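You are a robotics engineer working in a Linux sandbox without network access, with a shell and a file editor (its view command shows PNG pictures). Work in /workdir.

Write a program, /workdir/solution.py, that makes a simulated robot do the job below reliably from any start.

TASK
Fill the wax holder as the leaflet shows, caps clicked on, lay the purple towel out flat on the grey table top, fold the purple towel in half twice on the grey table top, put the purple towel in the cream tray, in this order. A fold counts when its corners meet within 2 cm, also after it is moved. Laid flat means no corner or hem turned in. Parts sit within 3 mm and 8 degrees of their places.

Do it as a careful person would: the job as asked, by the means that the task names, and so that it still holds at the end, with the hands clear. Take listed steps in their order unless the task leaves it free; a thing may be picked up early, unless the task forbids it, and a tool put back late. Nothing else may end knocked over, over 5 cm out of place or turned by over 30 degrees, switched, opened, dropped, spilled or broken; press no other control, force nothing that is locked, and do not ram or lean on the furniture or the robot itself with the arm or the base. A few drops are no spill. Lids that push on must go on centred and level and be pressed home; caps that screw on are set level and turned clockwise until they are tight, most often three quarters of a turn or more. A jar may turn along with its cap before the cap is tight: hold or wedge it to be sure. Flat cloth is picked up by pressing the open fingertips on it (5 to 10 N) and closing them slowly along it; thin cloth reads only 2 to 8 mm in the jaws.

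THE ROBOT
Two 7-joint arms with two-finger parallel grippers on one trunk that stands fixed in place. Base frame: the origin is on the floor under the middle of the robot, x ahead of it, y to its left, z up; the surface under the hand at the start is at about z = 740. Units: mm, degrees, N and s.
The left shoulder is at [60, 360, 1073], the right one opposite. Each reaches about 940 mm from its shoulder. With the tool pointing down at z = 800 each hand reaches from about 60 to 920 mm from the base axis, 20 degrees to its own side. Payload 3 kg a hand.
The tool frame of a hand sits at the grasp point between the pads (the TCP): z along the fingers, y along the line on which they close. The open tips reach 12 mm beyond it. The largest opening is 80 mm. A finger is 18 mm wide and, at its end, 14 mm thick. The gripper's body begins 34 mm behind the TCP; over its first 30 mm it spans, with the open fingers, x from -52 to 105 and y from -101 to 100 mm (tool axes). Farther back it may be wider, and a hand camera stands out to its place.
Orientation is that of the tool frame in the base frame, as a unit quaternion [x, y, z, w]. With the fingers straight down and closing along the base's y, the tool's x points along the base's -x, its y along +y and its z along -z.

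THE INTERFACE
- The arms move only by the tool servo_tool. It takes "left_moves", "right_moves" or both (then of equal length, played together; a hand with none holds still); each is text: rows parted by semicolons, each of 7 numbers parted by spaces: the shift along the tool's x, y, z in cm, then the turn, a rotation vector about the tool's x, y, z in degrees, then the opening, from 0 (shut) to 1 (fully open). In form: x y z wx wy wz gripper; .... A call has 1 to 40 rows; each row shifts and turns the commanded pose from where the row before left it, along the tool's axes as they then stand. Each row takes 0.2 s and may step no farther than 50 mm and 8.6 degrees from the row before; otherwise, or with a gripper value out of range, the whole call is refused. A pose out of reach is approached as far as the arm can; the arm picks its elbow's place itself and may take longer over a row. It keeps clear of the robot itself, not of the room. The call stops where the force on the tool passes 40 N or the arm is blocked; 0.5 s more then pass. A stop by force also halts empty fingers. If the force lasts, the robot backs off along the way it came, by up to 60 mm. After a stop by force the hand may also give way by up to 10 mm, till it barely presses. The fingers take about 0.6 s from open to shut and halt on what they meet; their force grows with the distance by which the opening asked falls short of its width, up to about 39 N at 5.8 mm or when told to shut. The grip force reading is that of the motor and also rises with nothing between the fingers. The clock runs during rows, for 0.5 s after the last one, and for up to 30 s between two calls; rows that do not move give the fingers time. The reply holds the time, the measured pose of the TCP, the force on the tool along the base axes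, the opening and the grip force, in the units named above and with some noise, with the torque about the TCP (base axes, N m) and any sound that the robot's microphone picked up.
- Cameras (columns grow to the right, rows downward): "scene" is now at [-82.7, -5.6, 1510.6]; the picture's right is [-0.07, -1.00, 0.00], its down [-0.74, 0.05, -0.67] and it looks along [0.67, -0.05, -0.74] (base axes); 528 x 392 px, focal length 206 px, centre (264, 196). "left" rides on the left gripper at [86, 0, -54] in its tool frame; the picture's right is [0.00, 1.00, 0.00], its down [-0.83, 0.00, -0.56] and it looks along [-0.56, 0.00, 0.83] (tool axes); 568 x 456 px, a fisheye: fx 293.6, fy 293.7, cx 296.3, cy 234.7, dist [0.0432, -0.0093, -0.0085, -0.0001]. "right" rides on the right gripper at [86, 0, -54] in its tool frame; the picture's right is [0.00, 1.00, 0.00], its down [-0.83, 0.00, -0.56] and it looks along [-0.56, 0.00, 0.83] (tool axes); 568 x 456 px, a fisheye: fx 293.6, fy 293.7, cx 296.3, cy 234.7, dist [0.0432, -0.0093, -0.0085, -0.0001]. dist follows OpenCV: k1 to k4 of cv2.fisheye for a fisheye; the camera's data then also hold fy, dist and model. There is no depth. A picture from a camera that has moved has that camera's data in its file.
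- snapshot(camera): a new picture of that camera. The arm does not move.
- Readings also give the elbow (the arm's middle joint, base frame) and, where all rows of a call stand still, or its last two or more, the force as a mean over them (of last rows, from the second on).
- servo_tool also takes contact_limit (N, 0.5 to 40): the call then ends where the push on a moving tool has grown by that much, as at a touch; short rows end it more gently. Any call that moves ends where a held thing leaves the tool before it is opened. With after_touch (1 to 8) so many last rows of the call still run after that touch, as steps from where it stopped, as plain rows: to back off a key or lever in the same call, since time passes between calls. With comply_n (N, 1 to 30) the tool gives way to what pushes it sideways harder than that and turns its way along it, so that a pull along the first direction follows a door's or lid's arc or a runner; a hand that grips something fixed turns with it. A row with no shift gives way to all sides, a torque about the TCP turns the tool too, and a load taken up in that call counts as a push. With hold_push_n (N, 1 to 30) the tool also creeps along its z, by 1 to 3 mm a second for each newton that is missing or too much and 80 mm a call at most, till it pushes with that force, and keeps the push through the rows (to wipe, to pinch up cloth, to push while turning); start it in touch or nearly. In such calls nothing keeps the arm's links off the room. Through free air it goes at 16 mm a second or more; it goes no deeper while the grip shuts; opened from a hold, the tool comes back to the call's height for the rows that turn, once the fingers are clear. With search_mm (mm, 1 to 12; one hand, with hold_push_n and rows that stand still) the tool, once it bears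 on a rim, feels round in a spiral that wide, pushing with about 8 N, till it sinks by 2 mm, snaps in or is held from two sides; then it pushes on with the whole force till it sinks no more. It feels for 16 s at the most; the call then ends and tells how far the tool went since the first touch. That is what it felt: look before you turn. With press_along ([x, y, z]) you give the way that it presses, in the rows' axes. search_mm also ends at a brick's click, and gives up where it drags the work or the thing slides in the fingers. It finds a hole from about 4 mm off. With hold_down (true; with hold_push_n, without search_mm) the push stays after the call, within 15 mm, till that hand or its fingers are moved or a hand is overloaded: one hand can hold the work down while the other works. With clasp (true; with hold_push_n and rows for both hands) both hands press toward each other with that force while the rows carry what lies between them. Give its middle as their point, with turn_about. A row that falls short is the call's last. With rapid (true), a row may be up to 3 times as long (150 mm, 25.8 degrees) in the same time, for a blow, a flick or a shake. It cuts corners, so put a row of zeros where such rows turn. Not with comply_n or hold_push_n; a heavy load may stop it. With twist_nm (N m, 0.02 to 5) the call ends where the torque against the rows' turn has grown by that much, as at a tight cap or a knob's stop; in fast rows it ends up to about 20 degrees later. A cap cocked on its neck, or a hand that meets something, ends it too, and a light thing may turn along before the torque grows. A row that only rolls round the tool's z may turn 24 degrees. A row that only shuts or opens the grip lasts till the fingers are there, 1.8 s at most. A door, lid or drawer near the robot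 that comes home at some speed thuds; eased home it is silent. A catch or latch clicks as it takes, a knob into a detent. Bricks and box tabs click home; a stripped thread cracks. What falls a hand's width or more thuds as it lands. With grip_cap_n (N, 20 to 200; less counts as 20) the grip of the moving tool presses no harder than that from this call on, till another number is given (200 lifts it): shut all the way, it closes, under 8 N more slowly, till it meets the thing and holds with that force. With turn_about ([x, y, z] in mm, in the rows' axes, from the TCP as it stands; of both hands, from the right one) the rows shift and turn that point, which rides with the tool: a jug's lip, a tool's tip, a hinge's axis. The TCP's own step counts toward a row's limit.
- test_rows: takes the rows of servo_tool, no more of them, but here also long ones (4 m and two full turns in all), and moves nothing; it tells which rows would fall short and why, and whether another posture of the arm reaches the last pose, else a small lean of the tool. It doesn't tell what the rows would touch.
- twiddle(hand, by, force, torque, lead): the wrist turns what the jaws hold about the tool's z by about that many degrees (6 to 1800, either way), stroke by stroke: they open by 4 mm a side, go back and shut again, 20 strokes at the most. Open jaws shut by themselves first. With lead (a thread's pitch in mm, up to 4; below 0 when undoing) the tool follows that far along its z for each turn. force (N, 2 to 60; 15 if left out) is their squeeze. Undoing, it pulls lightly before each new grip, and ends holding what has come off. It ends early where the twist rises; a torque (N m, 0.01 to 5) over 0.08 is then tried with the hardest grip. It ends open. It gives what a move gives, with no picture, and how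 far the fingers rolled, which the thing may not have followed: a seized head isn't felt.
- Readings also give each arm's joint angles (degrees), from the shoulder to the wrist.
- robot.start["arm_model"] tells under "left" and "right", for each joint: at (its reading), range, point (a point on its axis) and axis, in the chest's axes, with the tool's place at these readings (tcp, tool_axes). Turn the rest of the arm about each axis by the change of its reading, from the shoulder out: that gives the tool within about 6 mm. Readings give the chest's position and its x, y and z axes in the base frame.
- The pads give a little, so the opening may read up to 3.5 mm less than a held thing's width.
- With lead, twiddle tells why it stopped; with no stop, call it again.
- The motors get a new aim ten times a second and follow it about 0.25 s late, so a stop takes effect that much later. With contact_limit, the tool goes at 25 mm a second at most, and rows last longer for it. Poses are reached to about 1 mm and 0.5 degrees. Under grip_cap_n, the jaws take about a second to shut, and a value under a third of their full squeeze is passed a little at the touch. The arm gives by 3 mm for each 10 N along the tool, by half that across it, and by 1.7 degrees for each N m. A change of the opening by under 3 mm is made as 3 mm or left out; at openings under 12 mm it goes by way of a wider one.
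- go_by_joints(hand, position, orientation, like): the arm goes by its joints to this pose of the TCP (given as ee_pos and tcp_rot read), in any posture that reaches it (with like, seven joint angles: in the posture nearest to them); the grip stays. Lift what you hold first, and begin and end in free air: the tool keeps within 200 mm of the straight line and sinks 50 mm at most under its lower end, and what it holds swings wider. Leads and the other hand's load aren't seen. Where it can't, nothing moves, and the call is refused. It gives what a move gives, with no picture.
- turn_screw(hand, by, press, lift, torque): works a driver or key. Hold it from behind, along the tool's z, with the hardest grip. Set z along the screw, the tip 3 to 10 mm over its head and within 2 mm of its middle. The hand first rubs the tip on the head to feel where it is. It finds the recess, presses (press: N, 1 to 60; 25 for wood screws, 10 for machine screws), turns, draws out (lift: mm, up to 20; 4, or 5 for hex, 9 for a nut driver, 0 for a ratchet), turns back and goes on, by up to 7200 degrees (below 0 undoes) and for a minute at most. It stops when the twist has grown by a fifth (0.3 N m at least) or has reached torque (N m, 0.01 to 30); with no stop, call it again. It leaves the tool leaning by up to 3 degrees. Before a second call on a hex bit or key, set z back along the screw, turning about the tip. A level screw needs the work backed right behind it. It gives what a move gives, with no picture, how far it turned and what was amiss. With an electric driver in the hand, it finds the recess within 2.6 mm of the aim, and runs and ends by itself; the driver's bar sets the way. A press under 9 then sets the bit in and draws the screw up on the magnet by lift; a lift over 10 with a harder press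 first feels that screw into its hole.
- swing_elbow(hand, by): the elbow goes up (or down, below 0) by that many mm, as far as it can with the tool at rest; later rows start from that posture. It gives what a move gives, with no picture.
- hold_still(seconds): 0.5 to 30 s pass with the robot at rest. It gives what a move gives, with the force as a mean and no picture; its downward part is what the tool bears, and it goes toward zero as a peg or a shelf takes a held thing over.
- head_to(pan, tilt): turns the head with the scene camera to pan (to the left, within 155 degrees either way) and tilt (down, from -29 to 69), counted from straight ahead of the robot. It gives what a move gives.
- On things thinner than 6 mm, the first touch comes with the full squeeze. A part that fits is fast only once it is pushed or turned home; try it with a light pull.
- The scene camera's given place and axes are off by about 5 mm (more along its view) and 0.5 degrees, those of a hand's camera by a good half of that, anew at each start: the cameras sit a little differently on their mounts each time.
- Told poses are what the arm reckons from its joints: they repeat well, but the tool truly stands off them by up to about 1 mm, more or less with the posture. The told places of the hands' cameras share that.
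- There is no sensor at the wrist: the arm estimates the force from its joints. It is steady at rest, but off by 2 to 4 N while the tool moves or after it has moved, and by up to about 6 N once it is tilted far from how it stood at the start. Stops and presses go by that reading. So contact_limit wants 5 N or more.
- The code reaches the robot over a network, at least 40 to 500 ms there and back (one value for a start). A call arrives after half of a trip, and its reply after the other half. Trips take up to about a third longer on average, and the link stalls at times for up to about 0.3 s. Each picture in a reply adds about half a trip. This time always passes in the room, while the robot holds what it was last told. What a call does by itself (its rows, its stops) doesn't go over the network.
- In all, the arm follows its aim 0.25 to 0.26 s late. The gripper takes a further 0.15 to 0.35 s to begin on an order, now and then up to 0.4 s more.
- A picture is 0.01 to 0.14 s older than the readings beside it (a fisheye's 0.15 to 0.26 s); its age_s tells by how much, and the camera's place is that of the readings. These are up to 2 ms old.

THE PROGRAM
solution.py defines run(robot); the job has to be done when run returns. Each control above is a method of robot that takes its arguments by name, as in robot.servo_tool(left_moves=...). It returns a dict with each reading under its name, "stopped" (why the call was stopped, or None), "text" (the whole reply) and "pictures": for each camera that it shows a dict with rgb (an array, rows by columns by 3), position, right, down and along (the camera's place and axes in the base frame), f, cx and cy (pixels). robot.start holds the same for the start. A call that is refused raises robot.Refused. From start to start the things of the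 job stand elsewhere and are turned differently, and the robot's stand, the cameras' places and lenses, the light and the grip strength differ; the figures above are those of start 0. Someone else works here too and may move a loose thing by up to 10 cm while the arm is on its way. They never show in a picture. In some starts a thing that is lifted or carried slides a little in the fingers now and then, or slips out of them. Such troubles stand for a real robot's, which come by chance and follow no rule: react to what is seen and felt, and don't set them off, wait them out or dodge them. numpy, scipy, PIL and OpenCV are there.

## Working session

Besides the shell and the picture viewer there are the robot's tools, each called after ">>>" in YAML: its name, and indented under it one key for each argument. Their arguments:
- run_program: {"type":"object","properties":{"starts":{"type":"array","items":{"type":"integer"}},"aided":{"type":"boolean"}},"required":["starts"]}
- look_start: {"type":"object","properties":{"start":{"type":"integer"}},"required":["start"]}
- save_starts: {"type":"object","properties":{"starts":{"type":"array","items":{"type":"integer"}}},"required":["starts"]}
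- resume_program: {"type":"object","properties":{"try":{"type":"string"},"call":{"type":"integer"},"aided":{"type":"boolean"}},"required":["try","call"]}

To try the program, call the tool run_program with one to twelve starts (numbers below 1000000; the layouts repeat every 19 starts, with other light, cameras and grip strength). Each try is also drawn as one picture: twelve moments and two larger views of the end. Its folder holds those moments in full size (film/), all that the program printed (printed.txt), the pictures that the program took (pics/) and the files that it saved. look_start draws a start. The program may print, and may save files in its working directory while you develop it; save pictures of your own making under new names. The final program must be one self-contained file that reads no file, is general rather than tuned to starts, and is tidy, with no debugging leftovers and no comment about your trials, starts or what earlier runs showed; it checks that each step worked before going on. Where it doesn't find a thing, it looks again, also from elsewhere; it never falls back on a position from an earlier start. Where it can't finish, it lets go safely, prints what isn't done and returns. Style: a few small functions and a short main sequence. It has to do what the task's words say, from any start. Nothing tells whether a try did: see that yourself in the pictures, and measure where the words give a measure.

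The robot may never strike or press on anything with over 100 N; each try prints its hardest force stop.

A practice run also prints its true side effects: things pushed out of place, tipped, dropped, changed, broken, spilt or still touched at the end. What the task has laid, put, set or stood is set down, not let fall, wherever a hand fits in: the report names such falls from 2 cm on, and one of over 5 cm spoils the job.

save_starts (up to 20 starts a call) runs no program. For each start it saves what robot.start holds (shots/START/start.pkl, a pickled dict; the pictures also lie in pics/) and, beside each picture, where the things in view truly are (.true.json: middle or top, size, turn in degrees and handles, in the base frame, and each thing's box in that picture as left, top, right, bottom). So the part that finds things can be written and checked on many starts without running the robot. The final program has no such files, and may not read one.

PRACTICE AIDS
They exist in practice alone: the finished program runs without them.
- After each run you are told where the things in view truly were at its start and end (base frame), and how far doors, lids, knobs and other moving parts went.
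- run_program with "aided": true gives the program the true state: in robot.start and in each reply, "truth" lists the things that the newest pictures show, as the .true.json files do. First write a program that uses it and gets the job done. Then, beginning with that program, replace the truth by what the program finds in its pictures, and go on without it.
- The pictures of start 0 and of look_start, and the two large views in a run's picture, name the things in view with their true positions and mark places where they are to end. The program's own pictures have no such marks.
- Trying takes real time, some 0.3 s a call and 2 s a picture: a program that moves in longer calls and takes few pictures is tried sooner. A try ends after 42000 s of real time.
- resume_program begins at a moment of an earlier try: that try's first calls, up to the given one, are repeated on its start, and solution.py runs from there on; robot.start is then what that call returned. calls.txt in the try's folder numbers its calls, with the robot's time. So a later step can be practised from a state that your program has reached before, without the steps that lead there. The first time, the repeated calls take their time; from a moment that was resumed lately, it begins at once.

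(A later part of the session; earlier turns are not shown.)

```bash
cd /workdir && cat src/d_plan.py src/e_holder.py
```

```text
# ---------------------------------------------------------------- planning for the left hand

Grip = namedtuple("Grip", "cost tool width side")


def corners_of(boxes):
    return np.array([corner for low, high in boxes for corner in product(*zip(low, high))])


def gap(boxes, points):
    """The least distance from the boxes to the points."""
    points = points[(points ** 2).sum(1) < 260 ** 2]
    outside = np.maximum(boxes[:, None, 0] - points, points - boxes[:, None, 1]).clip(0)
    return np.sqrt((outside ** 2).sum(-1).min(initial=1e4))


def strain(tool):
    """How awkward a pose of the tool is for the arm; infinite where it is out of reach."""
    axis, offset = tool.rot.apply(UP), tool.pos - SHOULDER["left"]
    out = unit(offset * [1, 1, 0])
    wrist = offset - 207 * axis - 88 * unit(np.cross(axis, np.cross(UP, out)))
    roll = lean_and_yaw("left", *tool)[1] - heading(out) + 45
    cramped = max(0, 250 - wrist @ out)
    if cramped > 80 or np.linalg.norm(wrist) > 716 or abs(roll) > 158:
        return np.inf
    stretched = max(0, np.linalg.norm(wrist) - 680)
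    return stretched + cramped / 2 + max(0, abs(roll) + cramped - 120) / 2 + abs(roll) / 50


def hand_cost(tool, opening, obstacles):
    """The cost of a pose of the hand among obstacles; infinite where it can't be there."""
    cost = strain(tool)
    if np.isinf(cost) or tool.apply(corners_of(fingers(opening)))[:, 2].min() < TABLE + 1:
        return np.inf
    room = min(tool.apply(corners_of(BODY))[:, 2].min() - TABLE,
               gap(np.concatenate([BODY, fingers(opening)]), tool.inv().apply(obstacles)))
    return np.inf if room < 3 else cost + 60 * np.exp(-room / 8)


def ranked(options):
    return sorted((option for option in options if np.isfinite(option[0])), key=lambda option: option[0])


def grips(kind, pose, obstacles):
    """For each way to hold a part, the easiest pose of the tool that takes it where it is."""
    for side, height, tilt in product((0,) if kind.round else (0, 90), kind.grips, range(-65, 66, 5)):
        outline = [solid for solid in kind.solids if solid.foot < height - 8][-1].outline
        width, options = np.ptp(outline[:, int(side == 0)]), []
        for spin in kind.spins:
            tool = pose * Pose(height * UP, facing(side + spin, tilt))
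            if abs(tool.rot.apply([0, 1, 0])[2]) > 0.05 or tool.tilt() < 124:
                continue
            lift = max(0, TABLE + 2.5 - tool.apply(corners_of(fingers(width)))[:, 2].min(),
                       TABLE + 5 - tool.apply(corners_of(BODY))[:, 2].min())
            tool = tool.raised(lift)
            if lift < (5 if pose.tilt() < 45 else 9) and gap(BODY, (tool.inv() * pose).apply(kind.skin)) > 2.5:
                cost = hand_cost(tool, width + 14, obstacles) + abs(tilt) + height / 2 + 2 * lift
                options.append(Grip(cost, tool, width, side))
        yield from ranked(options)[:1]


def seatings(kind, held, width, seat, obstacles):
    """Poses of the tool that put a held part on its seat, the easiest first."""
    tools = [seat * standing(0, 0, spin, 0) * held.inv() for spin in kind.spins]
    return ranked((hand_cost(tool, width + 8, obstacles), tool) for tool in tools)


def set_downs(kind, held, width, rests, spots, obstacles):
    """Poses of the tool that set a held part on the table; from a slight lean it settles by itself."""
    options = []
    for rest in rests:
        turns = [rest.rot * about("z", spin) * held.rot.inv() for spin in kind.spins]
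        level = min(turns, key=lambda rot: abs(rot.apply([0, 1, 0])[2]) + rot.apply(UP)[2])
        if abs(level.apply([0, 1, 0])[2]) > 0.15:
            continue
        tilt = np.degrees(np.arctan2(-level.apply([1, 0, 0])[2], -level.apply(UP)[2]))
        for spot, yaw, lean in product(spots, range(0, 360, 45), (0, 7, 14) if kind.height < 30 else (0,)):
            tool = Pose(0 * UP, facing(yaw, tilt - lean * np.sign(tilt)))
            points = (tool * held).apply(kind.skin)
            tool = Pose(at(spot - points.mean(0)[:2], TABLE - points[:, 2].min()), tool.rot)
            options.append((hand_cost(tool, width + 20, obstacles) + lean + abs(tilt) / 2, tool))
    return ranked(options)


def eased(tool):
    """The pose shifted toward or away from the shoulder, to where the arm turns the hand freely."""
    out = (tool.pos - SHOULDER["left"]) * [1, 1, 0]
    reach = np.linalg.norm(out)
    return Pose(tool.pos + out * (np.clip(reach, 400, 620) / reach - 1), tool.rot)


def route(start, end, boxes, obstacles):
    """Ways from one pose to another: up, across above all parts and clear of the obstacles, and down."""
    stops = [start, eased(start), eased(end), end]
    poses = [Pose(way.pos, way.rot) for way in path("left", Way(*start), [Way(*stop) for stop in stops], 25, 12)]
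    hang = min(pose.rot.apply(corners_of(boxes))[:, 2].min() for pose in poses)
    for height in np.arange(max(ABOVE_PARTS - hang, start.pos[2], end.pos[2]), 1250, 15):
        if all(gap(boxes, Pose(at(pose.pos, height), pose.rot).inv().apply(obstacles)) > 10 for pose in poses):
            break
    return [Way(at(stop.pos, height), stop.rot) for stop in stops] + [Way(*end)]


# ---------------------------------------------------------------- the holder

# Where the left hand looks over the table from: x, y, yaw and tilt.
STATIONS = [(540, 330, 0, -15), (720, 380, 0, -10), (680, 200, -90, -15), (700, 300, -170, -20),
            (560, 520, -90, -15), (500, 120, -30, -15), (640, -20, -30, -10), (800, 150, -20, 0)]
Hold = namedtuple("Hold", "part pose width side first_seen")


class Part:
    def __init__(self, kind, seat):
        self.kind, self.seat = kind, standing(seat[0], seat[1], 0, seat[2])
        self.pose, self.placed = None, False


class Bench:
    """What is known of the things on the table and of the part in the left hand."""

    def __init__(self, rig):
        self.rig = rig
        self.parts = [Part(*step) for step in STEPS]
        self.front = self.holder = self.leaflet = self.hold = None
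        self.cloth = np.zeros((0, 3))

    def things(self, without=()):
        found = [(HOLDER, self.holder), (LEAFLET, self.leaflet)]
        for part in self.parts:
            pose = self.holder * part.seat if part.placed else part.pose
            found.append((part.kind, None if part in without else pose))
        return [(kind, pose) for kind, pose in found if pose is not None and kind not in without]

    def in_view(self, without=()):
        """The things that may hide something in a picture, the held part too."""
        held = [(self.hold.part.kind, self.rig.tool("left") * self.hold.pose)] if self.hold else []
        return self.things(without) + held

    def obstacles(self, without=()):
        return np.concatenate([self.cloth] + [pose.apply(kind.skin) for kind, pose in self.things(without)])

    def base_of(self, part):
        """The part that a cap goes on."""
        return next((other for other in self.parts[:self.parts.index(part)]
                     if np.allclose(other.seat.pos[:2], part.seat.pos[:2])), None)

    def route(self, start, end, load=None):
        """The ways for the hand, with a load given as points in the tool frame."""
        boxes = [*BODY, *fingers(80)] + ([] if load is None else [[load.min(0), load.max(0)]])
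        return route(start, end, np.array(boxes), self.obstacles())

    def route_to(self, end):
        load = self.hold.pose.apply(self.hold.part.kind.skin) if self.hold else None
        return self.route(self.rig.tool("left"), end, load)

    def follow(self, ways, **limits):
        arrived = self.rig.move({"left": ways}, **{"step": 30, **limits})
        self.check_hold()
        if not arrived:
            raise Surprise("the hand did not arrive")

    def check_hold(self):
        if self.hold and self.rig.width("left") < self.hold.width - 6:
            self.hold = None
            self.rig.now = self.rig.robot.hold_still(seconds=3)
            raise Surprise("the part slipped out")

    def look_from(self, x, y, yaw, tilt, height=HIGH):
        ways = self.route_to(Pose(np.array([x, y, height], float), facing(yaw, tilt)))[:-1]
        if not self.hold:
            ways[-1] = ways[-1]._replace(opening=80)
        self.rig.move({"left": ways})
        self.check_hold()
        return self.rig.look("left")


def survey(bench, calibrate=False):
    """Find all things afresh, from more places if one of them is missing."""
    if not bench.hold:
        bench.rig.unwind("left")
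    for stations in (STATIONS[:4], STATIONS, STATIONS[3:]):
        views = [bench.look_from(*station) for station in stations]
        missing = find_fixtures(bench, views) or calibrate and calibrate_left(bench, views)
        missing = missing or find_parts(bench, views)
        if not missing:
            return
    raise Failed("the %s can't be found" % missing)


def find_fixtures(bench, views):
    """Find the table's edge, the towel, the leaflet and the holder; name what is missing."""
    bench.front = bench.front or table_front(views)
    bench.cloth = np.concatenate([
        np.insert(GRID[::3, ::3][evidence(views, "purple", height)[::3, ::3] > 0.6], 2, TABLE + height, axis=1)
        for height in LEVELS[:4]])
    leaflet, holder = search(views, LEAFLET, bench.front, count=5), search(views, HOLDER, bench.front)
    if leaflet.score > 0.25:
        bench.leaflet = leaflet.pose
    if holder.score > 0.35:
        bench.holder = holder.pose
    return "holder" if holder.score <= 0.35 else "leaflet" if bench.leaflet is None else None


def calibrate_left(bench, views):
    """Learn how the camera sits on the hand from far and near views of the holder."""
    x, y = max(bench.holder.pos[0], 400), bench.holder.pos[1]
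    views = views + [bench.look_from(x, y, yaw, 0, ABOVE_PARTS) for yaw in (-120, -10)]
    for _ in range(3):
        found = fit(views, HOLDER, bench.holder, calibrate=True)
        bench.holder = found.pose
    if found.score < 0.6:
        bench.rig.mount["left"][:] = 0
        return "holder"


def find_parts(bench, views):
    """Find the loose parts; name one that is missing."""
    loose = [part for part in bench.parts if not part.placed and not (bench.hold and bench.hold.part is part)]
    for part in loose:
        part.pose = None
    for part in loose:
        found = search(views, part.kind, bench.front, bench.things())
        if found.score > (0.55 if part.kind.height < 30 else 0.4):
            part.pose = found.pose
    return next((part.kind.name for part in loose if part.pose is None), None)


def free_spots(bench, part):
    """A few roomy places on the table within easy reach."""
    room = room_on_table(bench.front, bench.things([part]))
    room = np.minimum(room, np.linalg.norm(GRID[:, :, None] - bench.cloth[None, None, ::8, :2], axis=3)
                      .min(2, initial=200))
    worth = room.clip(max=110) - np.linalg.norm(GRID - [600, 320], axis=2).clip(150) / 3
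    peaks = np.argwhere((worth == ndimage.maximum_filter(worth + 1e-6 * room, 15) - 1e-6 * room) & (room > 45))
    return [GRID[tuple(peak)] for peak in sorted(peaks, key=lambda peak: -worth[tuple(peak)])[:3]]


def placings(bench, part, held, width, side, spots):
    """Where the tool can leave a held part: on its seat or, dearer, on the table for a better grip."""
    kind, others = part.kind, bench.obstacles([part, bench.base_of(part)])
    seats = [] if side else seatings(kind, held, width, bench.holder * part.seat, others)
    rests = kind.rests[:1] if held.tilt() > 100 else kind.rests[1:-1]
    tables = set_downs(kind, held, width, rests, spots, bench.obstacles([part]))
    return [(cost, tool, True) for cost, tool in seats[:3]] + [(cost + 110, tool, False) for cost, tool in tables[:2]]


def choose_grip(bench, part):
    """The easiest grip with which the arm can also go on to put the part down."""
    rig, spots, plans = bench.rig, free_spots(bench, part), []
    for grip in grips(part.kind, part.pose, bench.obstacles([part])):
        options = placings(bench, part, grip.tool.inv() * part.pose, grip.width, grip.side, spots[:1] if
                           part.pose.tilt() < 45 else spots)
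        plans += [(grip.cost + cost, grip, tool) for cost, tool, _ in options]
    for _, grip, tool in ranked(plans)[:40]:
        load = (grip.tool.inv() * part.pose).apply(part.kind.skin)
        if rig.can("left", bench.route_to(grip.tool) + bench.route(grip.tool, tool, load)):
            return grip
    raise Failed("the %s can't be reached" % part.kind.name)


def held_pose(view, kind, pose):
    """A gripped part's pose in the tool frame, as the hand's camera sees it."""
    kind = CAP_IN_HAND if kind is CAP else kind
    found = fit([view], kind, view.tool * pose, slack=[4, 1, 4, 0.3, 4, 0.3], frame=view.tool,
                reaches=(20, 10, 4, 2))
    return view.tool.inv() * found.pose


def pick_up(bench, part):
    rig, kind = bench.rig, part.kind
    rig.unwind("left")
    grip = choose_grip(bench, part)
    top = part.pose.apply(kind.skin)[:, 2].max()
    ways = bench.route_to(grip.tool.raised(top + 30 - grip.tool.pos[2]))
    ways[1] = ways[1]._replace(opening=grip.width + 14)
    bench.follow(ways)
    found = fit([rig.look("left")], kind, part.pose, bench.things([part]), slack=[5, 5, 0, 0, 0, 5 * (
        not kind.round or part.pose.tilt() > 45)])
    if found.score < 0.3 or np.linalg.norm(found.pose.pos - part.pose.pos) > 8:
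        raise Surprise("the %s is not where it was" % kind.name)
    aim = found.pose * part.pose.inv() * grip.tool
    bench.follow([Way(at(aim.pos, rig.pos("left")[2]), aim.rot), Way(aim.pos)], contact_limit=8)
    rig.stay(["left"], 0)
    if abs(rig.width("left") - grip.width) > 4:
        rig.stay(["left"], grip.width + 14)
        raise Surprise("the %s is not in the jaws" % kind.name)
    view = rig.look("left")
    off = aim.inv() * view.tool
    held = (aim * nudge(np.r_[off.pos, off.rot.as_rotvec(degrees=True)] * [1, 0, 1, 0, 1, 0])).inv() * found.pose
    bench.hold, part.pose = Hold(part, held, grip.width, grip.side, held_pose(view, kind, held)), None


def note_sliding(bench, view):
    """Follow a part that has slid in the fingers."""
    hold = bench.hold
    seen = held_pose(view, hold.part.kind, hold.first_seen)
    ends = [0 * UP, hold.part.kind.height * UP]
    if np.linalg.norm(seen.apply(ends) - hold.first_seen.apply(ends), axis=1).max() > 2:
        bench.hold = hold._replace(pose=seen * hold.first_seen.inv() * hold.pose, first_seen=seen)


def let_go(bench, room):
    rig = bench.rig
    rig.stay(["left"], bench.hold.width + room)
    bench.hold = None
    bench.follow([Way(rig.pos("left") + 30 * UP)], step=8)
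    bench.follow([Way(at(rig.pos("left"), max(rig.pos("left")[2], ABOVE_PARTS + 25)))])


def set_on_table(bench, tool):
    bench.follow(bench.route_to(tool.raised(25)))
    bench.rig.move({"left": [Way(*tool.raised(-5))]}, step=3, contact_limit=6)
    let_go(bench, 20)


def seen_seat(bench, part, view):
    """Where the part is to go, from a close view of the holder and, for a cap, of the part below it."""
    found = fit([view], HOLDER, bench.holder, bench.in_view([HOLDER]), slack=[5, 5, 0, 0, 0, 3])
    if found.score < 0.4 or np.linalg.norm(found.pose.pos - bench.holder.pos) > 10:
        raise Surprise("the holder is not where it was")
    bench.holder, base = found.pose, bench.base_of(part)
    if not base:
        return bench.holder * part.seat
    below = fit([view], base.kind, bench.holder * base.seat, bench.in_view([base]),
                slack=[0.3, 0.3, 0, 0, 0, 0.5], reaches=(4, 2))
    return below.pose * base.seat.inv() * part.seat


def aim_at(seat, hold, tool):
    """The pose of the tool, turned as little as may be, that puts the held part on the seat."""
    spin = heading((seat.inv() * tool * hold.pose).rot.apply([1, 0, 0]))
    return seat * standing(0, 0, spin if hold.part.kind.round else spin - wrap(spin, 180), 0) * hold.pose.inv()


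def lower_in(bench, part, tool):
    """Lower the held part onto its seat, trying a little aside where it meets a rim."""
    rig, base = bench.rig, bench.base_of(part)
    rim = (base.seat.pos[2] + base.kind.height if base else HOLDER.height) - part.seat.pos[2]
    for aside in ((0, 0), (0, 0), (1.6, 0), (-1.6, 0), (0, 1.6), (0, -1.6), (3.2, 0), (-3.2, 0)):
        bench.follow([Way(*tool.raised(rim + 6))], step=15)
        tool = aim_at(seen_seat(bench, part, rig.look("left")), bench.hold, tool)
        aim = Pose(tool.pos + about("z", heading(tool.rot.apply([1, 0, 0]))).apply([*aside, 0]), tool.rot)
        bench.follow([Way(*aim.raised(rim + 4))])
        rig.move({"left": [Way(*aim.raised(-2))]}, step=3, contact_limit=9)
        bench.check_hold()
        if rig.pos("left")[2] < tool.pos[2] + (rim - 4 if base else 8):
            return tool
        bench.follow([Way(rig.pos("left") + 6 * UP)])
    bench.follow([Way(*tool.raised(rim + 40))])
    raise Surprise("the %s does not go in" % part.kind.name)


def press(rig, force, opening):
    """Press straight down; tell whether a cap snapped home."""
    snapped = rig.heard("snap")
    rig.stay(["left"], opening, rows=8, hold_push_n=force, press_along=rig.rot("left").inv().apply(-UP).tolist())
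    return snapped or rig.heard("snap")


def press_cap_home(bench, part, tool):
    """Press a cap that sits loose with the shut fingertips."""
    rig, top = bench.rig, (bench.holder * part.seat).apply(part.kind.height * UP)
    tips = Pose(top - 12 * tool.rot.apply(UP), tool.rot)
    bench.follow([Way(opening=0), Way(at(tips.pos, rig.pos("left")[2]), tips.rot)])
    rig.move({"left": [Way(*tips.raised(-3))]}, step=3, contact_limit=6)
    snapped = press(rig, 30, 0)
    bench.follow([Way(at(rig.pos("left"), ABOVE_PARTS + 25))])
    return snapped


def sits_right(bench, part):
    """Whether a look shows the part on its seat."""
    seat = bench.holder * part.seat
    kind = CAP_IN_HAND if part.kind is CAP else part.kind
    found = fit([bench.rig.look("left")], kind, seat, bench.things([part]), slack=[1, 1, 2, 1, 1, 1])
    off = seat.inv() * found.pose
    return found.seen < 15 or found.score > 0.3 and np.linalg.norm(off.apply(kind.middle) - kind.middle) < 4


def put_down(bench):
    """Put the held part on its seat or, where this grip does not allow that, on the table."""
    rig, (part, held, width, side, _) = bench.rig, bench.hold
    options = ranked(placings(bench, part, held, width, side, free_spots(bench, part)))
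    tool, seated = next(((tool, seated) for _, tool, seated in options if rig.can("left", bench.route_to(tool))),
                        (None, False))
    if tool is None:
        raise Failed("there is no place for the %s" % part.kind.name)
    bench.follow(bench.route_to(tool)[:-1])
    view = rig.look("left")
    note_sliding(bench, view)
    if not seated:
        set_on_table(bench, tool * held * bench.hold.pose.inv())
        return survey(bench)
    tool = lower_in(bench, part, aim_at(seen_seat(bench, part, view), bench.hold, tool))
    snapped = press(rig, 26, 0) if bench.base_of(part) else True
    let_go(bench, 8)
    if not (snapped or press_cap_home(bench, part, tool)) or not sits_right(bench, part):
        raise Surprise("the %s does not sit right" % part.kind.name)
    part.placed = True


def fill_holder(bench):
    survey(bench, calibrate=True)
    for part in bench.parts:
        lost = False
        for _ in range(10):
            try:
                if lost:
                    lost = survey(bench)
                if not bench.hold:
                    pick_up(bench, part)
                put_down(bench)
            except Surprise as surprise:
                print("looking again:", surprise)
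                lost = True
            if part.placed:
                break
        else:
            raise Failed("the %s is not in its place" % part.kind.name)
```

```bash
cd /workdir && for f in dev/b.sh dev/t.sh dev/hook.py dev/truthy.py dev/run1.py dev/main1.py dev/data.py dev/sheet.py; do echo "#### $f"; cat $f; done
```

```text
#### dev/b.sh
cd /workdir; cat src/a_core.py src/b_things.py src/c_vision.py src/d_plan.py src/e_*.py src/f_*.py dev/hook.py dev/truthy.py dev/run1.py "$@" 2>/dev/null > solution.py; python3 -c "import solution"
#### dev/t.sh
cd /workdir; cat src/a_core.py src/b_things.py src/c_vision.py src/d_plan.py src/e_*.py src/f_*.py dev/data.py dev/truthy.py ${1:-/tmp/m.py} 2>/dev/null > /tmp/t_$$.py; shift; OMP_NUM_THREADS=1 OPENBLAS_NUM_THREADS=1 python3 /tmp/t_$$.py "$@"
#### dev/hook.py


# ================================================================ dev hooks
import os, time, pickle
VERB = False
def run_no(): return int(os.getcwd().split('/')[-1].split('_')[0])
def start_no(): return int(os.getcwd().split('start')[-1].split('_')[0])
def r1(v): return str(np.round(np.asarray(v, float), 1).tolist()).replace(' ', '')
TRUTH = {}
class Spy:
    def __init__(s, robot): s.r = robot; s.start = robot.start; s.Refused = robot.Refused; s.n = 0; s.note(robot.start); s.log = open('log.txt', 'w')
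    def note(s, r):
        seen = {}; s.truth = r.get('truth') or []
        for t in r.get('truth', []) or []: seen.setdefault(t['name'], []).append(t)
        TRUTH.update(seen); s.seen = seen
    def __getattr__(s, name):
        f = getattr(s.r, name)
        def call(**kw):
            r = f(**kw); s.n += 1
            if name == 'snapshot': s.note(r)
            known = ('time', 'left_', 'right_', 'chest', 'head pan', 'left joints', 'right joints', 'stops so far')
            e = [l for l in r['text'].split('\n') if not l.startswith(known)]
            line = '%d %s %s' % (s.n, name, {k: v for k, v in kw.items() if not k.endswith('moves')})
            for h in ('left', 'right'):
                if h + '_moves' in kw and h + '_ee_pos' in r:
                    line += ' | %s n%d %s F%s w%s/%s j%s' % (h[0], kw[h + '_moves'].count(';') + 1, r1(r[h + '_ee_pos']), r1(r[h + '_contact_force']), r[h + '_grip_width'], r[h + '_gripper_force'], str(np.round(r[h + '_joint angles']).astype(int).tolist()).replace(' ', ''))
            line += ' t%s %s' % (r.get('time'), e if name != 'snapshot' else '')
            s.log.write(line + '\n'); s.log.flush()
            if VERB: print(line)
            return r
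        return call
def say(rig, *a):
    print(*a); rig.robot.log.write('   # ' + ' '.join(map(str, a)) + '\n')
#### dev/truthy.py
NAMES = {YELLOW: 'yellow wax cartridge', PINK: 'pink wax cartridge', TALC: 'blue talc shaker', OIL: 'green oil bottle', TALC_CAP: 'talc cap', CAP: 'cartridge cap', HOLDER: 'wooden holder', LEAFLET: 'waxing leaflet', TRAY: 'cream tray'}
def tpose(t): return standing(t['centre'][0], t['centre'][1], t['yaw'] + (90 if t['name'] in ('waxing leaflet', 'cream tray') else 0), t['foot_top_z'][0])
def leaflet_pts(t): return tpose(t).apply(LEAFLET.skin)
def views_of(D, mount): return [View(d[1], Pose(d[3], Rotation.from_quat(d[4])), d[5], mount) for d in D]
def truths(D):
    T = {}
    for d in D:
        for t in d[2]:
            if 'size' in t and 'centre' in t: T[t['name'], tuple(np.round(np.array(t['centre']) / 10))] = t
    return list(T.values())
def draw(view, things, scale=1):
    im = cv2.resize(view.rgb.clip(0, 255).astype(np.uint8), None, fx=scale, fy=scale, interpolation=cv2.INTER_CUBIC)
    for kind, pose in things:
        for s in kind.solids:
            marks, out = outline_in(view, s, pose, things)
            for p, o in zip((view.project(pose.apply(marks)) + .5) * scale - .5, out):
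                cv2.line(im, tuple(np.round(p).astype(int).tolist()), tuple(np.round(p + 2 * o).astype(int).tolist()), (255, 0, 0), 1)
    return im[::-1, ::-1]
#### dev/run1.py
def trace(name, show=lambda a, r: ''):
    f = globals()[name]
    def g(*a, **k):
        t0 = time.time()
        try: r = f(*a, **k)
        except Exception as e: LOG('%s RAISED %r' % (name, e)); raise
        LOG('%s %.1fs %s' % (name, time.time() - t0, show(a, r))); return r
    globals()[name] = g
SPY = []
def LOG(s): SPY[0].log.write('   # ' + s + '\n'); SPY[0].log.flush()
def ps(p): return 'None' if p is None else '%s y%.0f t%.0f' % (r1(p.pos), heading(p.rot.apply([1, 0, 0])), p.tilt())
_fit = fit
def fit(views, kind, pose, *a, **k):
    r = _fit(views, kind, pose, *a, **k)
    if len(views) == 1 or k.get('calibrate'): LOG('fit %s -> %s d%s sc %.2f n%d' % (kind.name, ps(r.pose), r1(r.pose.pos - pose.pos), r.score, r.seen))
    return r
trace('search', lambda a, r: '%s %s sc %.2f' % (a[1].name, ps(r.pose), r.score))
trace('choose_grip', lambda a, r: '%s c%.0f %s side %d' % (a[1].kind.name, r.cost, ps(r.tool), r.side))
trace('pick_up'); trace('put_down'); trace('lower_in'); trace('sits_right', lambda a, r: r); trace('press', lambda a, r: r)
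_ns = note_sliding
def note_sliding(bench, view):
    h = bench.hold; _ns(bench, view)
    if bench.hold is not h: d = bench.hold.pose.pos - h.pose.pos; print('SLID', h.part.kind.name, r1(d), r1((bench.hold.pose.rot * h.pose.rot.inv()).as_rotvec(degrees=True))); LOG('SLID')
_look = Rig.look
def look(self, hand):
    v = _look(self, hand); SPY[0].k = getattr(SPY[0], 'k', 0) + 1
    pickle.dump((hand, v.lens, SPY[0].truth, v.tool.pos, v.tool.rot.as_quat(), self.width(hand), self.mount[hand].copy()), open('d%03d.pkl' % SPY[0].k, 'wb')); LOG('look d%03d' % SPY[0].k)
    return v
Rig.look = look
#### dev/main1.py
def run(robot):
    SPY.append(Spy(robot)); rig = Rig(SPY[0]); t0 = time.time()
    rig.move({'right': [Way(np.array([500., -480, HIGH]))]})
    bench = Bench(rig)
    try: fill_holder(bench)
    except Failed as e: print('FAILED', e)
    print('placed', sum(p.placed for p in bench.parts), 'real %.0f' % (time.time() - t0))
#### dev/data.py
import glob, pickle, json, sys
from PIL import Image
def load_run(folder):
    return [pickle.load(open(f, 'rb')) for f in sorted(glob.glob(folder + '/d[0-9][0-9][0-9].pkl'))]
def sheet(ims, out='dev/a.png', cols=3):
    H = max(i.shape[0] for i in ims); W = max(i.shape[1] for i in ims); rows = -(-len(ims) // cols)
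    S = np.zeros((H * rows, W * cols, 3), np.uint8)
    for k, im in enumerate(ims):
        if im.ndim == 2: im = np.dstack([im] * 3)
        S[k // cols * H:k // cols * H + im.shape[0], k % cols * W:k % cols * W + im.shape[1]] = im
    Image.fromarray(S).save(out)
#### dev/sheet.py
import sys, glob, numpy as np, cv2
from PIL import Image
# usage: sheet.py out cols scale rot files...
out, cols, sc, rot = sys.argv[1], int(sys.argv[2]), float(sys.argv[3]), int(sys.argv[4])
ims=[]
for f in sys.argv[5:]:
    im=np.array(Image.open(f).convert('RGB'))
    if rot and 'scene' not in f: im=im[::-1,::-1].copy()
    im=cv2.resize(im,None,fx=sc,fy=sc,interpolation=cv2.INTER_CUBIC if sc>1 else cv2.INTER_AREA)
    cv2.putText(im,'/'.join(f.split('/')[-3:]).replace('/pics',''),(5,15),0,0.45,(255,255,0),1)
    ims.append(im)
H=max(i.shape[0] for i in ims); W=max(i.shape[1] for i in ims)
rows=-(-len(ims)//cols)
S=np.zeros((H*rows,W*cols,3),np.uint8)
for k,im in enumerate(ims): S[k//cols*H:k//cols*H+im.shape[0],k%cols*W:k%cols*W+im.shape[1]]=im
Image.fromarray(S).save(out)
```

```bash
cd /workdir && sed -i 's/s.Refused = robot.Refused; s.n = 0;/s.Refused = robot.Refused; s.n = 0; s.k = 0;/' dev/hook.py && sh dev/b.sh dev/main1.py && nproc && free -g
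```

```text
2
               total        used        free      shared  buff/cache   available
Mem:               3           0           3           0           0           3
Swap:              0           0           0
```

>>> run_program:
  starts: [100]
  aided: true

```text
start 100: the program ran to its end; ended at 316 s after 182 calls; force stops 0; side effects: none; picture: runs/033_start100/film.png
truly, at the start (base frame, mm): wooden holder middle [491.0, 291.0, 757.0], turned -64.0 degrees; yellow wax cartridge middle [608.0, 157.0, 800.0], turned -6.0 degrees; pink wax cartridge middle [742.0, 61.0, 800.0], turned -97.0 degrees; green oil bottle middle [549.0, 69.0, 788.0], turned 17.0 degrees; blue talc shaker middle [415.0, 141.0, 780.0], turned -137.0 degrees; cartridge cap middle [674.0, 78.0, 753.0], turned -85.0 degrees; cartridge cap middle [629.0, 361.0, 753.0], turned 85.0 degrees; talc cap middle [809.0, 328.0, 748.0], turned -159.0 degrees; purple towel middle [550.0, -185.0, 767.0], its own corners [[502.0, -264.0, 743.0], [585.0, -186.0, 743.0], [636.0, -62.0, 755.0], [418.0, -161.0, 745.0]], 26% lying open; grey table top top [710.0, -150.0, 740.0], turned -90.0 degrees; cream tray inside top [515.0, -485.0, 744.0], turned -90.0 degrees; waxing leaflet middle [907.0, -22.0, 873.0], turned -90.0 degrees
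truly, at the end (base frame, mm): wooden holder middle [491.0, 291.0, 757.0], turned -64.0 degrees; yellow wax cartridge middle [504.0, 338.0, 806.0], turned -64.0 degrees; pink wax cartridge middle [535.0, 273.0, 806.0], turned -63.0 degrees; green oil bottle middle [452.0, 312.0, 794.0], turned 125.0 degrees; blue talc shaker middle [484.0, 247.0, 786.0], turned -43.0 degrees; cartridge cap middle [674.0, 78.0, 753.0], turned -85.0 degrees; cartridge cap middle [629.0, 361.0, 753.0], turned 85.0 degrees; talc cap middle [484.0, 247.0, 825.0], turned -59.0 degrees; purple towel middle [550.0, -185.0, 767.0], its own corners [[502.0, -264.0, 743.0], [585.0, -186.0, 743.0], [636.0, -62.0, 755.0], [418.0, -161.0, 745.0]], 26% lying open; grey table top top [710.0, -150.0, 740.0], turned -90.0 degrees; cream tray inside top [515.0, -485.0, 744.0], turned -90.0 degrees; waxing leaflet middle [907.0, -22.0, 873.0], turned -90.0 degrees; cream tray middle [515.0, -485.0, 754.0], turned -90.0 degrees
SLID talc shaker [-0.1,-0.2,0.7] [-0.0,1.7,0.0]
looking again: the hand did not arrive
FAILED the talc cap can't be found
placed 4 real 240
```

```bash
cd /workdir && cut -c1-260 runs/033_start100/log.txt | grep -v 'hold_still\|snapshot' | head -220
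```

```text
1 servo_tool {} | r n8 [501.0,-478.7,1060.0] F[-1.6,-1.0,0.1] w80.1/0.2 j[-2,-15,-12,137,-4,58,-12] t3.0 []
2 servo_tool {} | l n6 [540.0,330.1,1060.3] F[0.5,1.1,-0.2] w80.1/0.0 j[3,-2,0,120,1,76,3] t4.8 []
   # look d001
5 servo_tool {} | l n8 [720.0,379.4,1060.4] F[-0.9,0.3,-0.6] w80.1/0.0 j[0,28,-2,80,0,83,-2] t8.5 []
   # look d002
8 servo_tool {} | l n17 [680.2,199.5,1060.2] F[-2.6,0.7,1.5] w80.1/0.1 j[8,20,12,93,-19,73,-64] t14.0 []
   # look d003
11 servo_tool {} | l n16 [700.5,300.0,1060.8] F[-0.2,0.6,2.2] w80.1/0.0 j[-7,9,13,115,-12,38,-156] t19.2 []
   # look d004
   # search 0.4s leaflet [908.1,-18.1,740.0] y-1 t0 sc 0.57
   # search 1.1s holder [490.4,292.2,740.0] y-64 t0 sc 0.86
14 servo_tool {} | l n12 [489.8,291.3,1059.7] F[-0.5,0.7,0.3] w80.1/0.1 j[-6,-19,14,140,6,58,-115] t25.6 []
   # look d005
17 servo_tool {} | l n17 [490.8,292.7,1059.9] F[-0.9,-0.5,0.1] w80.1/0.0 j[-22,-21,29,140,12,59,-10] t31.1 []
   # look d006
   # fit holder -> [491.2,291.1,740.0] y-64 t0 d[0.7,-1.0,0.0] sc 0.94 n1753
   # fit holder -> [491.2,291.1,740.0] y-64 t0 d[0.0,-0.0,0.0] sc 0.95 n1746
   # fit holder -> [491.2,291.1,740.0] y-64 t0 d[0.0,-0.0,0.0] sc 0.95 n1744
   # search 1.8s yellow cartridge [607.6,157.3,740.0] y-7 t0 sc 0.54
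   # search 1.4s pink cartridge [742.2,61.8,740.0] y-97 t0 sc 0.72
   # search 0.7s talc shaker [414.1,141.2,740.0] y-7 t0 sc 0.78
   # search 0.7s oil bottle [548.4,69.6,740.0] y-23 t0 sc 0.64
   # search 0.4s talc cap [808.6,327.9,740.0] y-0 t0 sc 0.97
   # search 0.8s cartridge cap [628.6,361.0,740.0] y-95 t0 sc 0.99
   # search 0.7s cartridge cap [674.4,78.6,740.0] y-85 t0 sc 0.98
20 test_rows {} tNone ['every row is in reach']
   # choose_grip 4.6s yellow cartridge c48 [607.6,157.3,833.0] y173 t180 side 0
21 servo_tool {} | l n15 [608.0,157.0,889.9] F[-2.3,0.1,1.6] w36.8/0.0 j[-14,25,35,119,-21,42,28] t45.3 []
   # look d007
   # fit yellow cartridge -> [608.8,157.5,740.0] y-6 t0 d[1.2,0.2,0.0] sc 0.71 n132
24 servo_tool {'contact_limit': 8} | l n3 [608.1,157.4,833.2] F[-1.0,0.0,2.9] w36.8/0.1 j[-11,32,31,119,-27,36,32] t49.9 []
25 servo_tool {} | l n1 [608.0,157.4,833.3] F[-1.2,-0.1,3.0] w23.1/22.9 j[-11,32,31,119,-27,36,32] t51.1 []
   # look d008
   # fit yellow cartridge -> [608.7,158.0,740.1] y-6 t0 d[-0.1,0.7,0.1] sc 0.57 n114
   # pick_up 11.3s 
28 test_rows {} tNone ['every row is in reach']
29 servo_tool {} | l n15 [504.1,337.8,977.9] F[0.3,-0.5,1.5] w23.1/22.9 j[-32,-12,35,145,9,46,-68] t57.2 []
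   # look d009
   # fit yellow cartridge -> [504.2,338.2,883.9] y-64 t1 d[-0.6,0.7,-0.4] sc 0.60 n116
   # fit holder -> [491.5,290.9,740.0] y-64 t0 d[0.3,-0.3,0.0] sc 0.97 n265
32 servo_tool {} | l n7 [504.3,337.9,872.9] F[-1.0,1.2,1.1] w23.1/22.8 j[-33,5,35,148,-6,27,-57] t60.8 []
   # look d010
   # fit holder -> [491.6,290.5,740.0] y-64 t0 d[0.1,-0.3,0.0] sc 0.96 n223
35 servo_tool {} | l n1 [504.4,337.9,871.6] F[-0.7,1.4,1.0] w23.1/23.0 j[-33,5,34,148,-6,27,-57] t63.1 []
36 servo_tool {'contact_limit': 9} | l n12 [504.7,337.5,839.4] F[-1.4,1.2,6.4] w23.1/23.1 j[-30,12,30,147,-15,24,-50] t66.2 []
   # lower_in 7.0s 
37 servo_tool {} | l n1 [504.8,337.4,839.4] F[-0.1,0.7,1.7] w31.1/0.1 j[-30,12,30,147,-15,24,-50] t67.9 []
38 servo_tool {} | l n4 [504.2,337.9,866.6] F[-0.5,1.0,-1.2] w31.1/0.0 j[-32,6,34,148,-8,27,-55] t69.3 []
39 servo_tool {} | l n2 [504.0,336.9,908.2] F[-0.6,1.4,0.9] w31.1/0.1 j[-32,-1,35,148,1,34,-62] t70.3 []
   # look d011
   # fit yellow cartridge -> [504.3,337.4,745.1] y-64 t0 d[-0.2,0.5,-0.9] sc 0.70 n112
   # sits_right 1.2s True
   # put_down 16.5s 
42 servo_tool {} | l n13 [520.0,360.0,1060.2] F[-1.1,0.4,1.0] w31.1/0.2 j[-42,-19,40,136,14,60,-11] t75.0 []
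43 go_by_joints {'hand': 'left', 'position': [520.0, 360.0, 1060.0], 'orientation': [0.0, 1.0, 0.0, 0.0], 'like': [0, 0, 0, 130, 0, 55, 0]} t77.0 []
44 test_rows {} tNone ['every row is in reach']
   # choose_grip 2.0s pink cartridge c64 [742.2,61.8,839.0] y83 t175 side 0
45 servo_tool {} | l n26 [743.9,63.7,889.4] F[-1.4,0.7,1.1] w37.1/0.2 j[18,49,10,72,-14,62,-65] t84.8 []
   # look d012
   # fit pink cartridge -> [742.3,61.5,740.0] y-97 t0 d[0.1,-0.3,0.0] sc 0.72 n132
48 servo_tool {'contact_limit': 8} | l n3 [742.5,61.4,839.4] F[-1.3,0.9,0.7] w37.1/0.1 j[18,53,10,72,-15,57,-65] t89.0 []
49 servo_tool {} | l n1 [742.6,61.4,839.4] F[-1.0,0.9,0.6] w22.8/22.8 j[18,53,10,72,-15,57,-65] t90.3 []
   # look d013
   # fit pink cartridge -> [742.2,61.7,740.4] y-97 t0 d[-0.3,0.2,0.4] sc 0.61 n123
   # pick_up 11.6s 
52 test_rows {} tNone ['every row is in reach']
53 servo_tool {} | l n18 [536.2,272.2,986.7] F[0.2,0.3,-0.8] w22.8/22.8 j[5,-3,6,135,-5,51,-49] t97.1 []
   # look d014
   # fit pink cartridge -> [536.4,272.0,886.7] y-64 t0 d[0.5,-0.4,-1.0] sc 0.63 n125
   # fit holder -> [491.3,291.5,740.0] y-64 t0 d[-0.3,0.9,0.0] sc 0.98 n252
56 servo_tool {} | l n8 [535.9,273.3,879.2] F[-0.4,1.6,-0.2] w22.8/23.3 j[5,9,6,138,-9,35,-46] t100.9 []
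   # look d015
   # fit holder -> [491.0,291.3,740.0] y-64 t0 d[-0.2,-0.2,0.0] sc 0.94 n227
59 servo_tool {} | l n1 [536.1,273.4,877.8] F[-0.3,1.5,0.0] w22.8/22.6 j[5,10,6,139,-8,35,-46] t103.2 []
60 servo_tool {'contact_limit': 9} | l n12 [536.0,273.4,845.6] F[-0.1,0.3,2.8] w22.8/22.4 j[5,14,5,138,-10,31,-44] t106.6 ["stopped in row 12 (left hand): the force on the tool changed by as much as was asked; the commanded pose now lies on the row's line, as 
   # lower_in 6.5s 
61 servo_tool {} | l n1 [535.5,273.5,845.5] F[0.0,0.5,1.9] w30.8/0.0 j[5,14,5,138,-10,31,-44] t107.9 []
62 servo_tool {} | l n4 [535.2,273.7,875.1] F[0.1,-1.9,0.4] w30.8/0.1 j[5,10,6,139,-9,35,-45] t109.3 []
63 servo_tool {} | l n2 [535.1,273.1,909.1] F[-0.3,-0.9,0.3] w30.8/0.0 j[5,5,6,138,-7,40,-47] t110.4 []
   # look d016
   # fit pink cartridge -> [535.5,272.9,745.7] y-63 t0 d[-0.2,-0.3,-0.3] sc 0.66 n112
   # sits_right 1.2s True
   # put_down 16.1s 
66 test_rows {} tNone ['every row is in reach']
   # choose_grip 3.7s talc shaker c51 [414.1,141.2,800.0] y113 t160 side 0
67 servo_tool {} | l n11 [413.5,141.6,851.4] F[-1.3,1.6,0.6] w57.7/0.1 j[24,5,14,155,72,9,-100] t117.8 []
   # look d017
   # fit talc shaker -> [415.0,141.0,740.0] y-7 t0 d[0.8,-0.2,0.0] sc 0.76 n107
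70 servo_tool {'contact_limit': 8} | l n3 [415.1,140.6,799.9] F[0.3,1.4,1.2] w57.7/0.1 j[23,17,16,147,95,5,-124] t122.3 []
71 servo_tool {} | l n1 [415.1,140.6,799.9] F[0.3,1.4,1.2] w43.8/22.6 j[23,17,16,147,95,5,-124] t124.1 []
   # look d018
   # fit talc shaker -> [415.8,140.1,739.9] y-7 t1 d[0.8,-0.9,-0.1] sc 0.58 n107
   # pick_up 11.1s 
74 test_rows {} tNone ['every row is in reach']
75 servo_tool {} | l n24 [483.7,247.3,957.1] F[-0.8,0.4,1.1] w43.8/22.5 j[-31,-19,52,157,1,21,46] t131.8 []
   # look d019
   # fit talc shaker -> [484.4,248.3,896.5] y86 t1 d[0.4,0.0,-0.7] sc 0.56 n107
   # SLID
   # fit holder -> [491.0,290.8,740.0] y-64 t0 d[-0.0,-0.5,0.0] sc 0.93 n260
78 servo_tool {} | l n8 [482.7,246.8,840.3] F[-0.8,1.1,2.7] w43.8/22.8 j[-99,-19,119,158,-14,-2,64] t135.6 []
   # look d020
   # fit holder -> [491.1,290.9,740.0] y-64 t0 d[0.1,0.1,0.0] sc 0.87 n204
81 servo_tool {} | l n1 [482.4,246.0,838.3] F[-0.3,2.0,1.6] w43.8/23.3 j[-99,-20,119,158,-14,-2,64] t138.0 []
82 servo_tool {'contact_limit': 9} | l n12 [481.8,246.9,806.6] F[-0.9,0.1,4.0] w43.8/22.8 j[-110,-25,131,156,-13,-7,65] t141.2 ["stopped in row 12 (left hand): the force on the tool changed by as much as was asked; the commanded pose now lies on the row's line
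   # lower_in 6.7s 
83 servo_tool {} | l n1 [481.5,246.9,806.5] F[-0.6,0.2,3.1] w51.8/0.0 j[-110,-25,131,156,-13,-7,65] t142.7 []
84 servo_tool {} | l n4 [481.2,246.9,837.2] F[-1.7,-0.1,0.7] w51.8/0.1 j[-100,-20,120,158,-13,-2,63] t144.2 []
85 servo_tool {} | l n3 [481.4,246.3,908.5] F[-1.3,0.4,2.3] w51.8/0.0 j[-52,-14,72,159,-12,11,59] t145.4 []
   # look d021
   # fit talc shaker -> [483.6,247.4,745.3] y-64 t1 d[-0.1,0.3,-0.7] sc 0.56 n67
   # sits_right 1.2s True
   # put_down 17.6s 
88 servo_tool {} | l n11 [519.6,361.3,1059.9] F[-0.9,0.3,1.6] w51.8/0.1 j[-20,-15,19,136,6,58,-5] t149.7 []
89 go_by_joints {'hand': 'left', 'position': [520.0, 360.0, 1060.0], 'orientation': [0.0, 1.0, 0.0, 0.0], 'like': [0, 0, 0, 130, 0, 55, 0]} t151.1 []
90 test_rows {} tNone ['every row is in reach']
   # choose_grip 2.6s oil bottle c46 [548.4,69.6,832.0] y97 t180 side 0
91 servo_tool {} | l n21 [547.6,69.9,865.5] F[-0.5,-0.8,1.2] w33.9/0.0 j[19,22,12,124,-7,36,-48] t158.4 []
   # look d022
   # fit oil bottle -> [548.8,69.5,740.0] y-23 t0 d[0.3,-0.1,0.0] sc 0.61 n95
94 servo_tool {'contact_limit': 8} | l n3 [548.6,69.3,831.8] F[-2.3,2.4,1.9] w33.9/0.0 j[20,26,11,123,-8,32,-46] t162.1 []
95 servo_tool {} | l n1 [548.6,69.4,831.9] F[-2.1,2.5,2.0] w19.9/23.0 j[20,26,10,123,-9,32,-46] t163.3 []
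   # look d023
   # fit oil bottle -> [548.8,69.3,740.6] y-23 t1 d[0.2,-0.1,0.6] sc 0.60 n93
   # pick_up 12.3s 
98 test_rows {} tNone ['every row is in reach']
99 servo_tool {} | l n21 [451.6,311.4,974.9] F[0.2,0.8,-0.6] w19.9/23.3 j[2,-18,5,154,2,44,32] t170.5 []
   # look d024
   # fit oil bottle -> [452.0,312.1,883.0] y86 t1 d[0.3,0.4,-0.6] sc 0.59 n87
   # fit holder -> [490.8,291.4,740.0] y-64 t0 d[-0.3,0.4,0.0] sc 0.82 n202
102 servo_tool {} | l n7 [452.2,312.0,871.9] F[0.4,1.4,0.7] w19.9/23.7 j[2,-2,6,157,0,25,33] t174.2 []
   # look d025
   # fit holder -> [491.1,291.3,740.0] y-64 t0 d[0.3,-0.1,0.0] sc 0.82 n174
105 servo_tool {} | l n1 [451.9,311.9,869.5] F[0.1,1.0,1.2] w19.9/23.5 j[2,-2,5,157,1,25,32] t176.5 []
106 servo_tool {'contact_limit': 9} | l n12 [452.1,312.2,837.8] F[-0.4,0.4,0.5] w19.9/23.0 j[2,4,5,157,-1,18,34] t179.8 ["stopped in row 12 (left hand): the force on the tool changed by as much as was asked; the commanded pose now lies on the row's line, as fa
   # lower_in 7.4s 
107 servo_tool {} | l n1 [452.1,312.2,837.8] F[-0.5,0.3,0.6] w28.0/0.0 j[2,4,5,157,-1,18,34] t181.1 []
108 servo_tool {} | l n4 [451.5,312.4,867.9] F[-0.9,0.7,-0.7] w28.0/0.1 j[2,-2,5,158,0,24,33] t182.5 []
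109 servo_tool {} | l n2 [452.0,312.3,909.0] F[-0.6,0.5,-0.7] w28.0/0.2 j[2,-9,5,157,1,32,32] t183.6 []
   # look d026
   # fit oil bottle -> [451.9,312.5,746.1] y-64 t0 d[0.0,0.3,0.1] sc 0.56 n68
   # sits_right 1.3s True
   # put_down 18.8s 
112 test_rows {} tNone ['every row is in reach']
   # choose_grip 2.3s talc cap c15 [808.6,327.9,755.2] y135 t175 side 0
113 servo_tool {} | l n22 [808.7,327.5,787.0] F[-1.7,1.5,2.2] w58.1/0.0 j[-2,56,6,76,-2,44,-43] t191.6 []
   # look d027
   # fit talc cap -> [808.6,327.5,740.0] y-0 t0 d[-0.0,-0.4,0.0] sc 0.98 n74
116 servo_tool {'contact_limit': 8} | l n3 [809.0,327.5,755.2] F[-1.7,1.8,2.2] w58.1/0.2 j[-2,60,6,74,-2,43,-44] t195.2 []
117 servo_tool {} | l n1 [808.9,327.6,755.2] F[-1.8,1.9,2.2] w43.4/23.1 j[-2,60,6,74,-2,43,-44] t196.9 []
   # look d028
   # fit talc cap -> [808.8,328.0,740.6] y-0 t0 d[0.0,0.3,0.6] sc 0.91 n72
   # pick_up 10.4s 
120 test_rows {} tNone ['every row is in reach']
121 servo_tool {} | l n25 [482.5,248.4,902.6] F[-1.0,1.1,-0.7] w43.4/22.9 j[15,-2,1,150,-10,30,80] t205.0 []
   # look d029
   # fit talc cap -> [482.9,249.3,887.8] y101 t1 d[0.6,0.9,-0.3] sc 0.91 n72
   # fit holder -> [491.1,291.1,740.0] y-64 t0 d[-0.0,-0.2,0.0] sc 0.83 n198
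   # fit talc shaker -> [483.3,247.5,746.0] y-64 t0 d[-0.3,0.2,0.0] sc 0.32 n69
124 servo_tool {} | l n4 [484.0,247.2,848.0] F[-0.4,1.3,1.4] w43.4/23.0 j[14,7,0,150,-13,22,83] t208.1 []
   # look d030
   # fit holder -> [491.0,291.5,740.0] y-64 t0 d[-0.1,0.4,0.0] sc 0.85 n166
   # fit talc shaker -> [483.4,247.8,746.0] y-64 t0 d[-0.1,0.1,0.0] sc 0.17 n44
127 servo_tool {} | l n1 [483.5,247.2,846.5] F[0.5,0.9,1.1] w43.4/22.9 j[14,8,0,150,-14,21,83] t210.5 []
128 servo_tool {'contact_limit': 9} | l n6 [483.3,248.3,832.5] F[-1.0,1.0,3.7] w43.4/22.7 j[14,10,0,150,-14,19,83] t212.6 ["stopped in row 6 (left hand): the force on the tool changed by as much as was asked; the commanded pose now lies on the row's line, as f
   # lower_in 6.2s 
129 servo_tool {'hold_push_n': 26, 'press_along': [0.08214553076059677, 0.0030264353329328766, 0.9966157496574272]} | l n8 [484.3,248.0,823.4] F[-2.6,2.5,21.5] w43.8/23.2 j[15,12,-1,150,-14,17,84] t214.8 ['heard: snap']
   # press 2.6s True
130 servo_tool {} | l n1 [483.9,247.9,823.4] F[-1.5,0.1,0.9] w51.8/0.0 j[15,12,0,150,-14,17,84] t216.7 []
131 servo_tool {} | l n4 [482.8,248.3,844.6] F[-1.0,1.3,0.2] w51.8/0.1 j[14,8,1,150,-12,21,82] t218.1 []
   # put_down RAISED Surprise('the hand did not arrive')
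132 servo_tool {} | l n18 [540.3,330.3,1060.4] F[-1.6,-0.4,0.3] w79.8/0.1 j[14,-2,-10,120,0,77,3] t222.8 []
   # look d031
135 servo_tool {} | l n8 [719.8,378.8,1061.3] F[-1.7,-0.7,0.7] w79.8/0.1 j[8,28,-12,80,5,83,-5] t226.5 []
   # look d032
138 servo_tool {} | l n18 [679.5,200.6,1060.8] F[-1.9,0.9,3.6] w79.8/0.0 j[20,20,-1,93,-15,73,-67] t232.1 []
   # look d033
141 servo_tool {} | l n16 [699.8,300.6,1059.8] F[-1.6,0.2,0.5] w79.8/0.1 j[5,8,1,116,-9,37,-158] t237.5 []
   # look d034
   # search 0.4s leaflet [908.7,-17.5,740.0] y-0 t0 sc 0.68
   # search 1.4s holder [490.8,291.6,740.0] y-64 t0 sc 0.52
   # search 0.4s talc cap [444.2,242.9,762.0] y-75 t90 sc 0.39
   # search 0.6s cartridge cap [628.5,361.0,740.0] y-95 t0 sc 0.99
   # search 0.4s cartridge cap [674.3,78.9,740.0] y-85 t0 sc 0.99
144 servo_tool {} | l n29 [540.2,329.8,1060.2] F[0.0,0.6,0.0] w79.8/0.1 j[4,-2,-1,120,1,77,3] t248.8 []
   # look d035
147 servo_tool {} | l n8 [719.9,379.7,1059.9] F[0.2,0.5,0.1] w79.8/0.0 j[0,28,-3,80,1,83,-2] t252.4 []
   # look d036
150 servo_tool {} | l n17 [680.3,199.8,1060.2] F[-2.2,0.9,1.4] w79.8/0.1 j[9,20,11,93,-18,73,-64] t257.9 []
   # look d037
153 servo_tool {} | l n16 [700.1,299.7,1060.8] F[0.0,1.8,1.1] w79.8/0.0 j[-6,9,12,116,-12,37,-156] t263.1 []
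   # look d038
156 servo_tool {} | l n16 [559.5,519.8,1060.7] F[-1.5,-1.5,2.0] w79.8/0.0 j[-16,-5,2,128,-18,55,-94] t268.4 []
   # look d039
159 servo_tool {} | l n14 [499.5,119.6,1059.8] F[-0.8,-0.1,0.8] w79.8/0.0 j[3,2,26,116,-1,78,0] t273.2 []
   # look d040
162 servo_tool {} | l n8 [640.6,-19.9,1060.5] F[-1.1,0.3,1.4] w79.8/0.0 j[16,38,25,67,-14,88,10] t277.6 []
   # look d041
165 servo_tool {} | l n12 [799.1,150.9,1061.4] F[-2.5,1.9,1.1] w79.8/0.1 j[8,49,16,48,-13,85,0] t282.3 []
   # look d042
   # search 0.5s leaflet [908.7,-22.0,740.0] y-1 t0 sc 0.61
   # search 2.1s holder [490.7,291.6,740.0] y-64 t0 sc 0.52
   # search 0.7s talc cap [427.9,238.8,762.0] y104 t90 sc 0.20
   # search 0.9s cartridge cap [628.4,361.1,740.0] y-95 t0 sc 0.97
   # search 0.7s cartridge cap [674.1,78.8,740.0] y-85 t0 sc 0.97
168 servo_tool {} | l n28 [699.5,299.8,1061.4] F[-2.2,0.4,2.4] w79.8/0.0 j[-19,9,26,115,-15,38,-154] t295.4 []
   # look d043
171 servo_tool {} | l n16 [559.4,518.1,1060.5] F[-0.5,0.5,1.2] w79.8/0.0 j[-30,-5,16,128,-16,55,-95] t301.6 []
   # look d044
174 servo_tool {} | l n14 [501.4,119.9,1062.2] F[-0.8,1.3,2.3] w79.8/0.0 j[-13,2,42,115,-2,78,0] t306.4 []
   # look d045
177 servo_tool {} | l n8 [640.5,-20.7,1061.1] F[-1.6,1.7,1.4] w79.8/0.0 j[8,41,40,66,-23,90,14] t310.3 []
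   # look d046
180 servo_tool {} | l n12 [800.2,148.9,1062.3] F[-0.5,0.5,0.7] w79.8/0.2 j[2,52,31,45,-24,88,3] t314.9 []
   # look d047
   # search 0.4s leaflet [908.7,-22.6,740.0] y-0 t0 sc 0.55
   # search 1.5s holder [490.9,291.7,740.0] y-64 t0 sc 0.53
   # search 0.6s talc cap [415.7,226.4,762.0] y115 t90 sc 0.19
   # search 0.7s cartridge cap [628.4,361.2,740.0] y-95 t0 sc 0.97
   # search 0.5s cartridge cap [674.3,78.8,740.0] y-85 t0 sc 0.96
```

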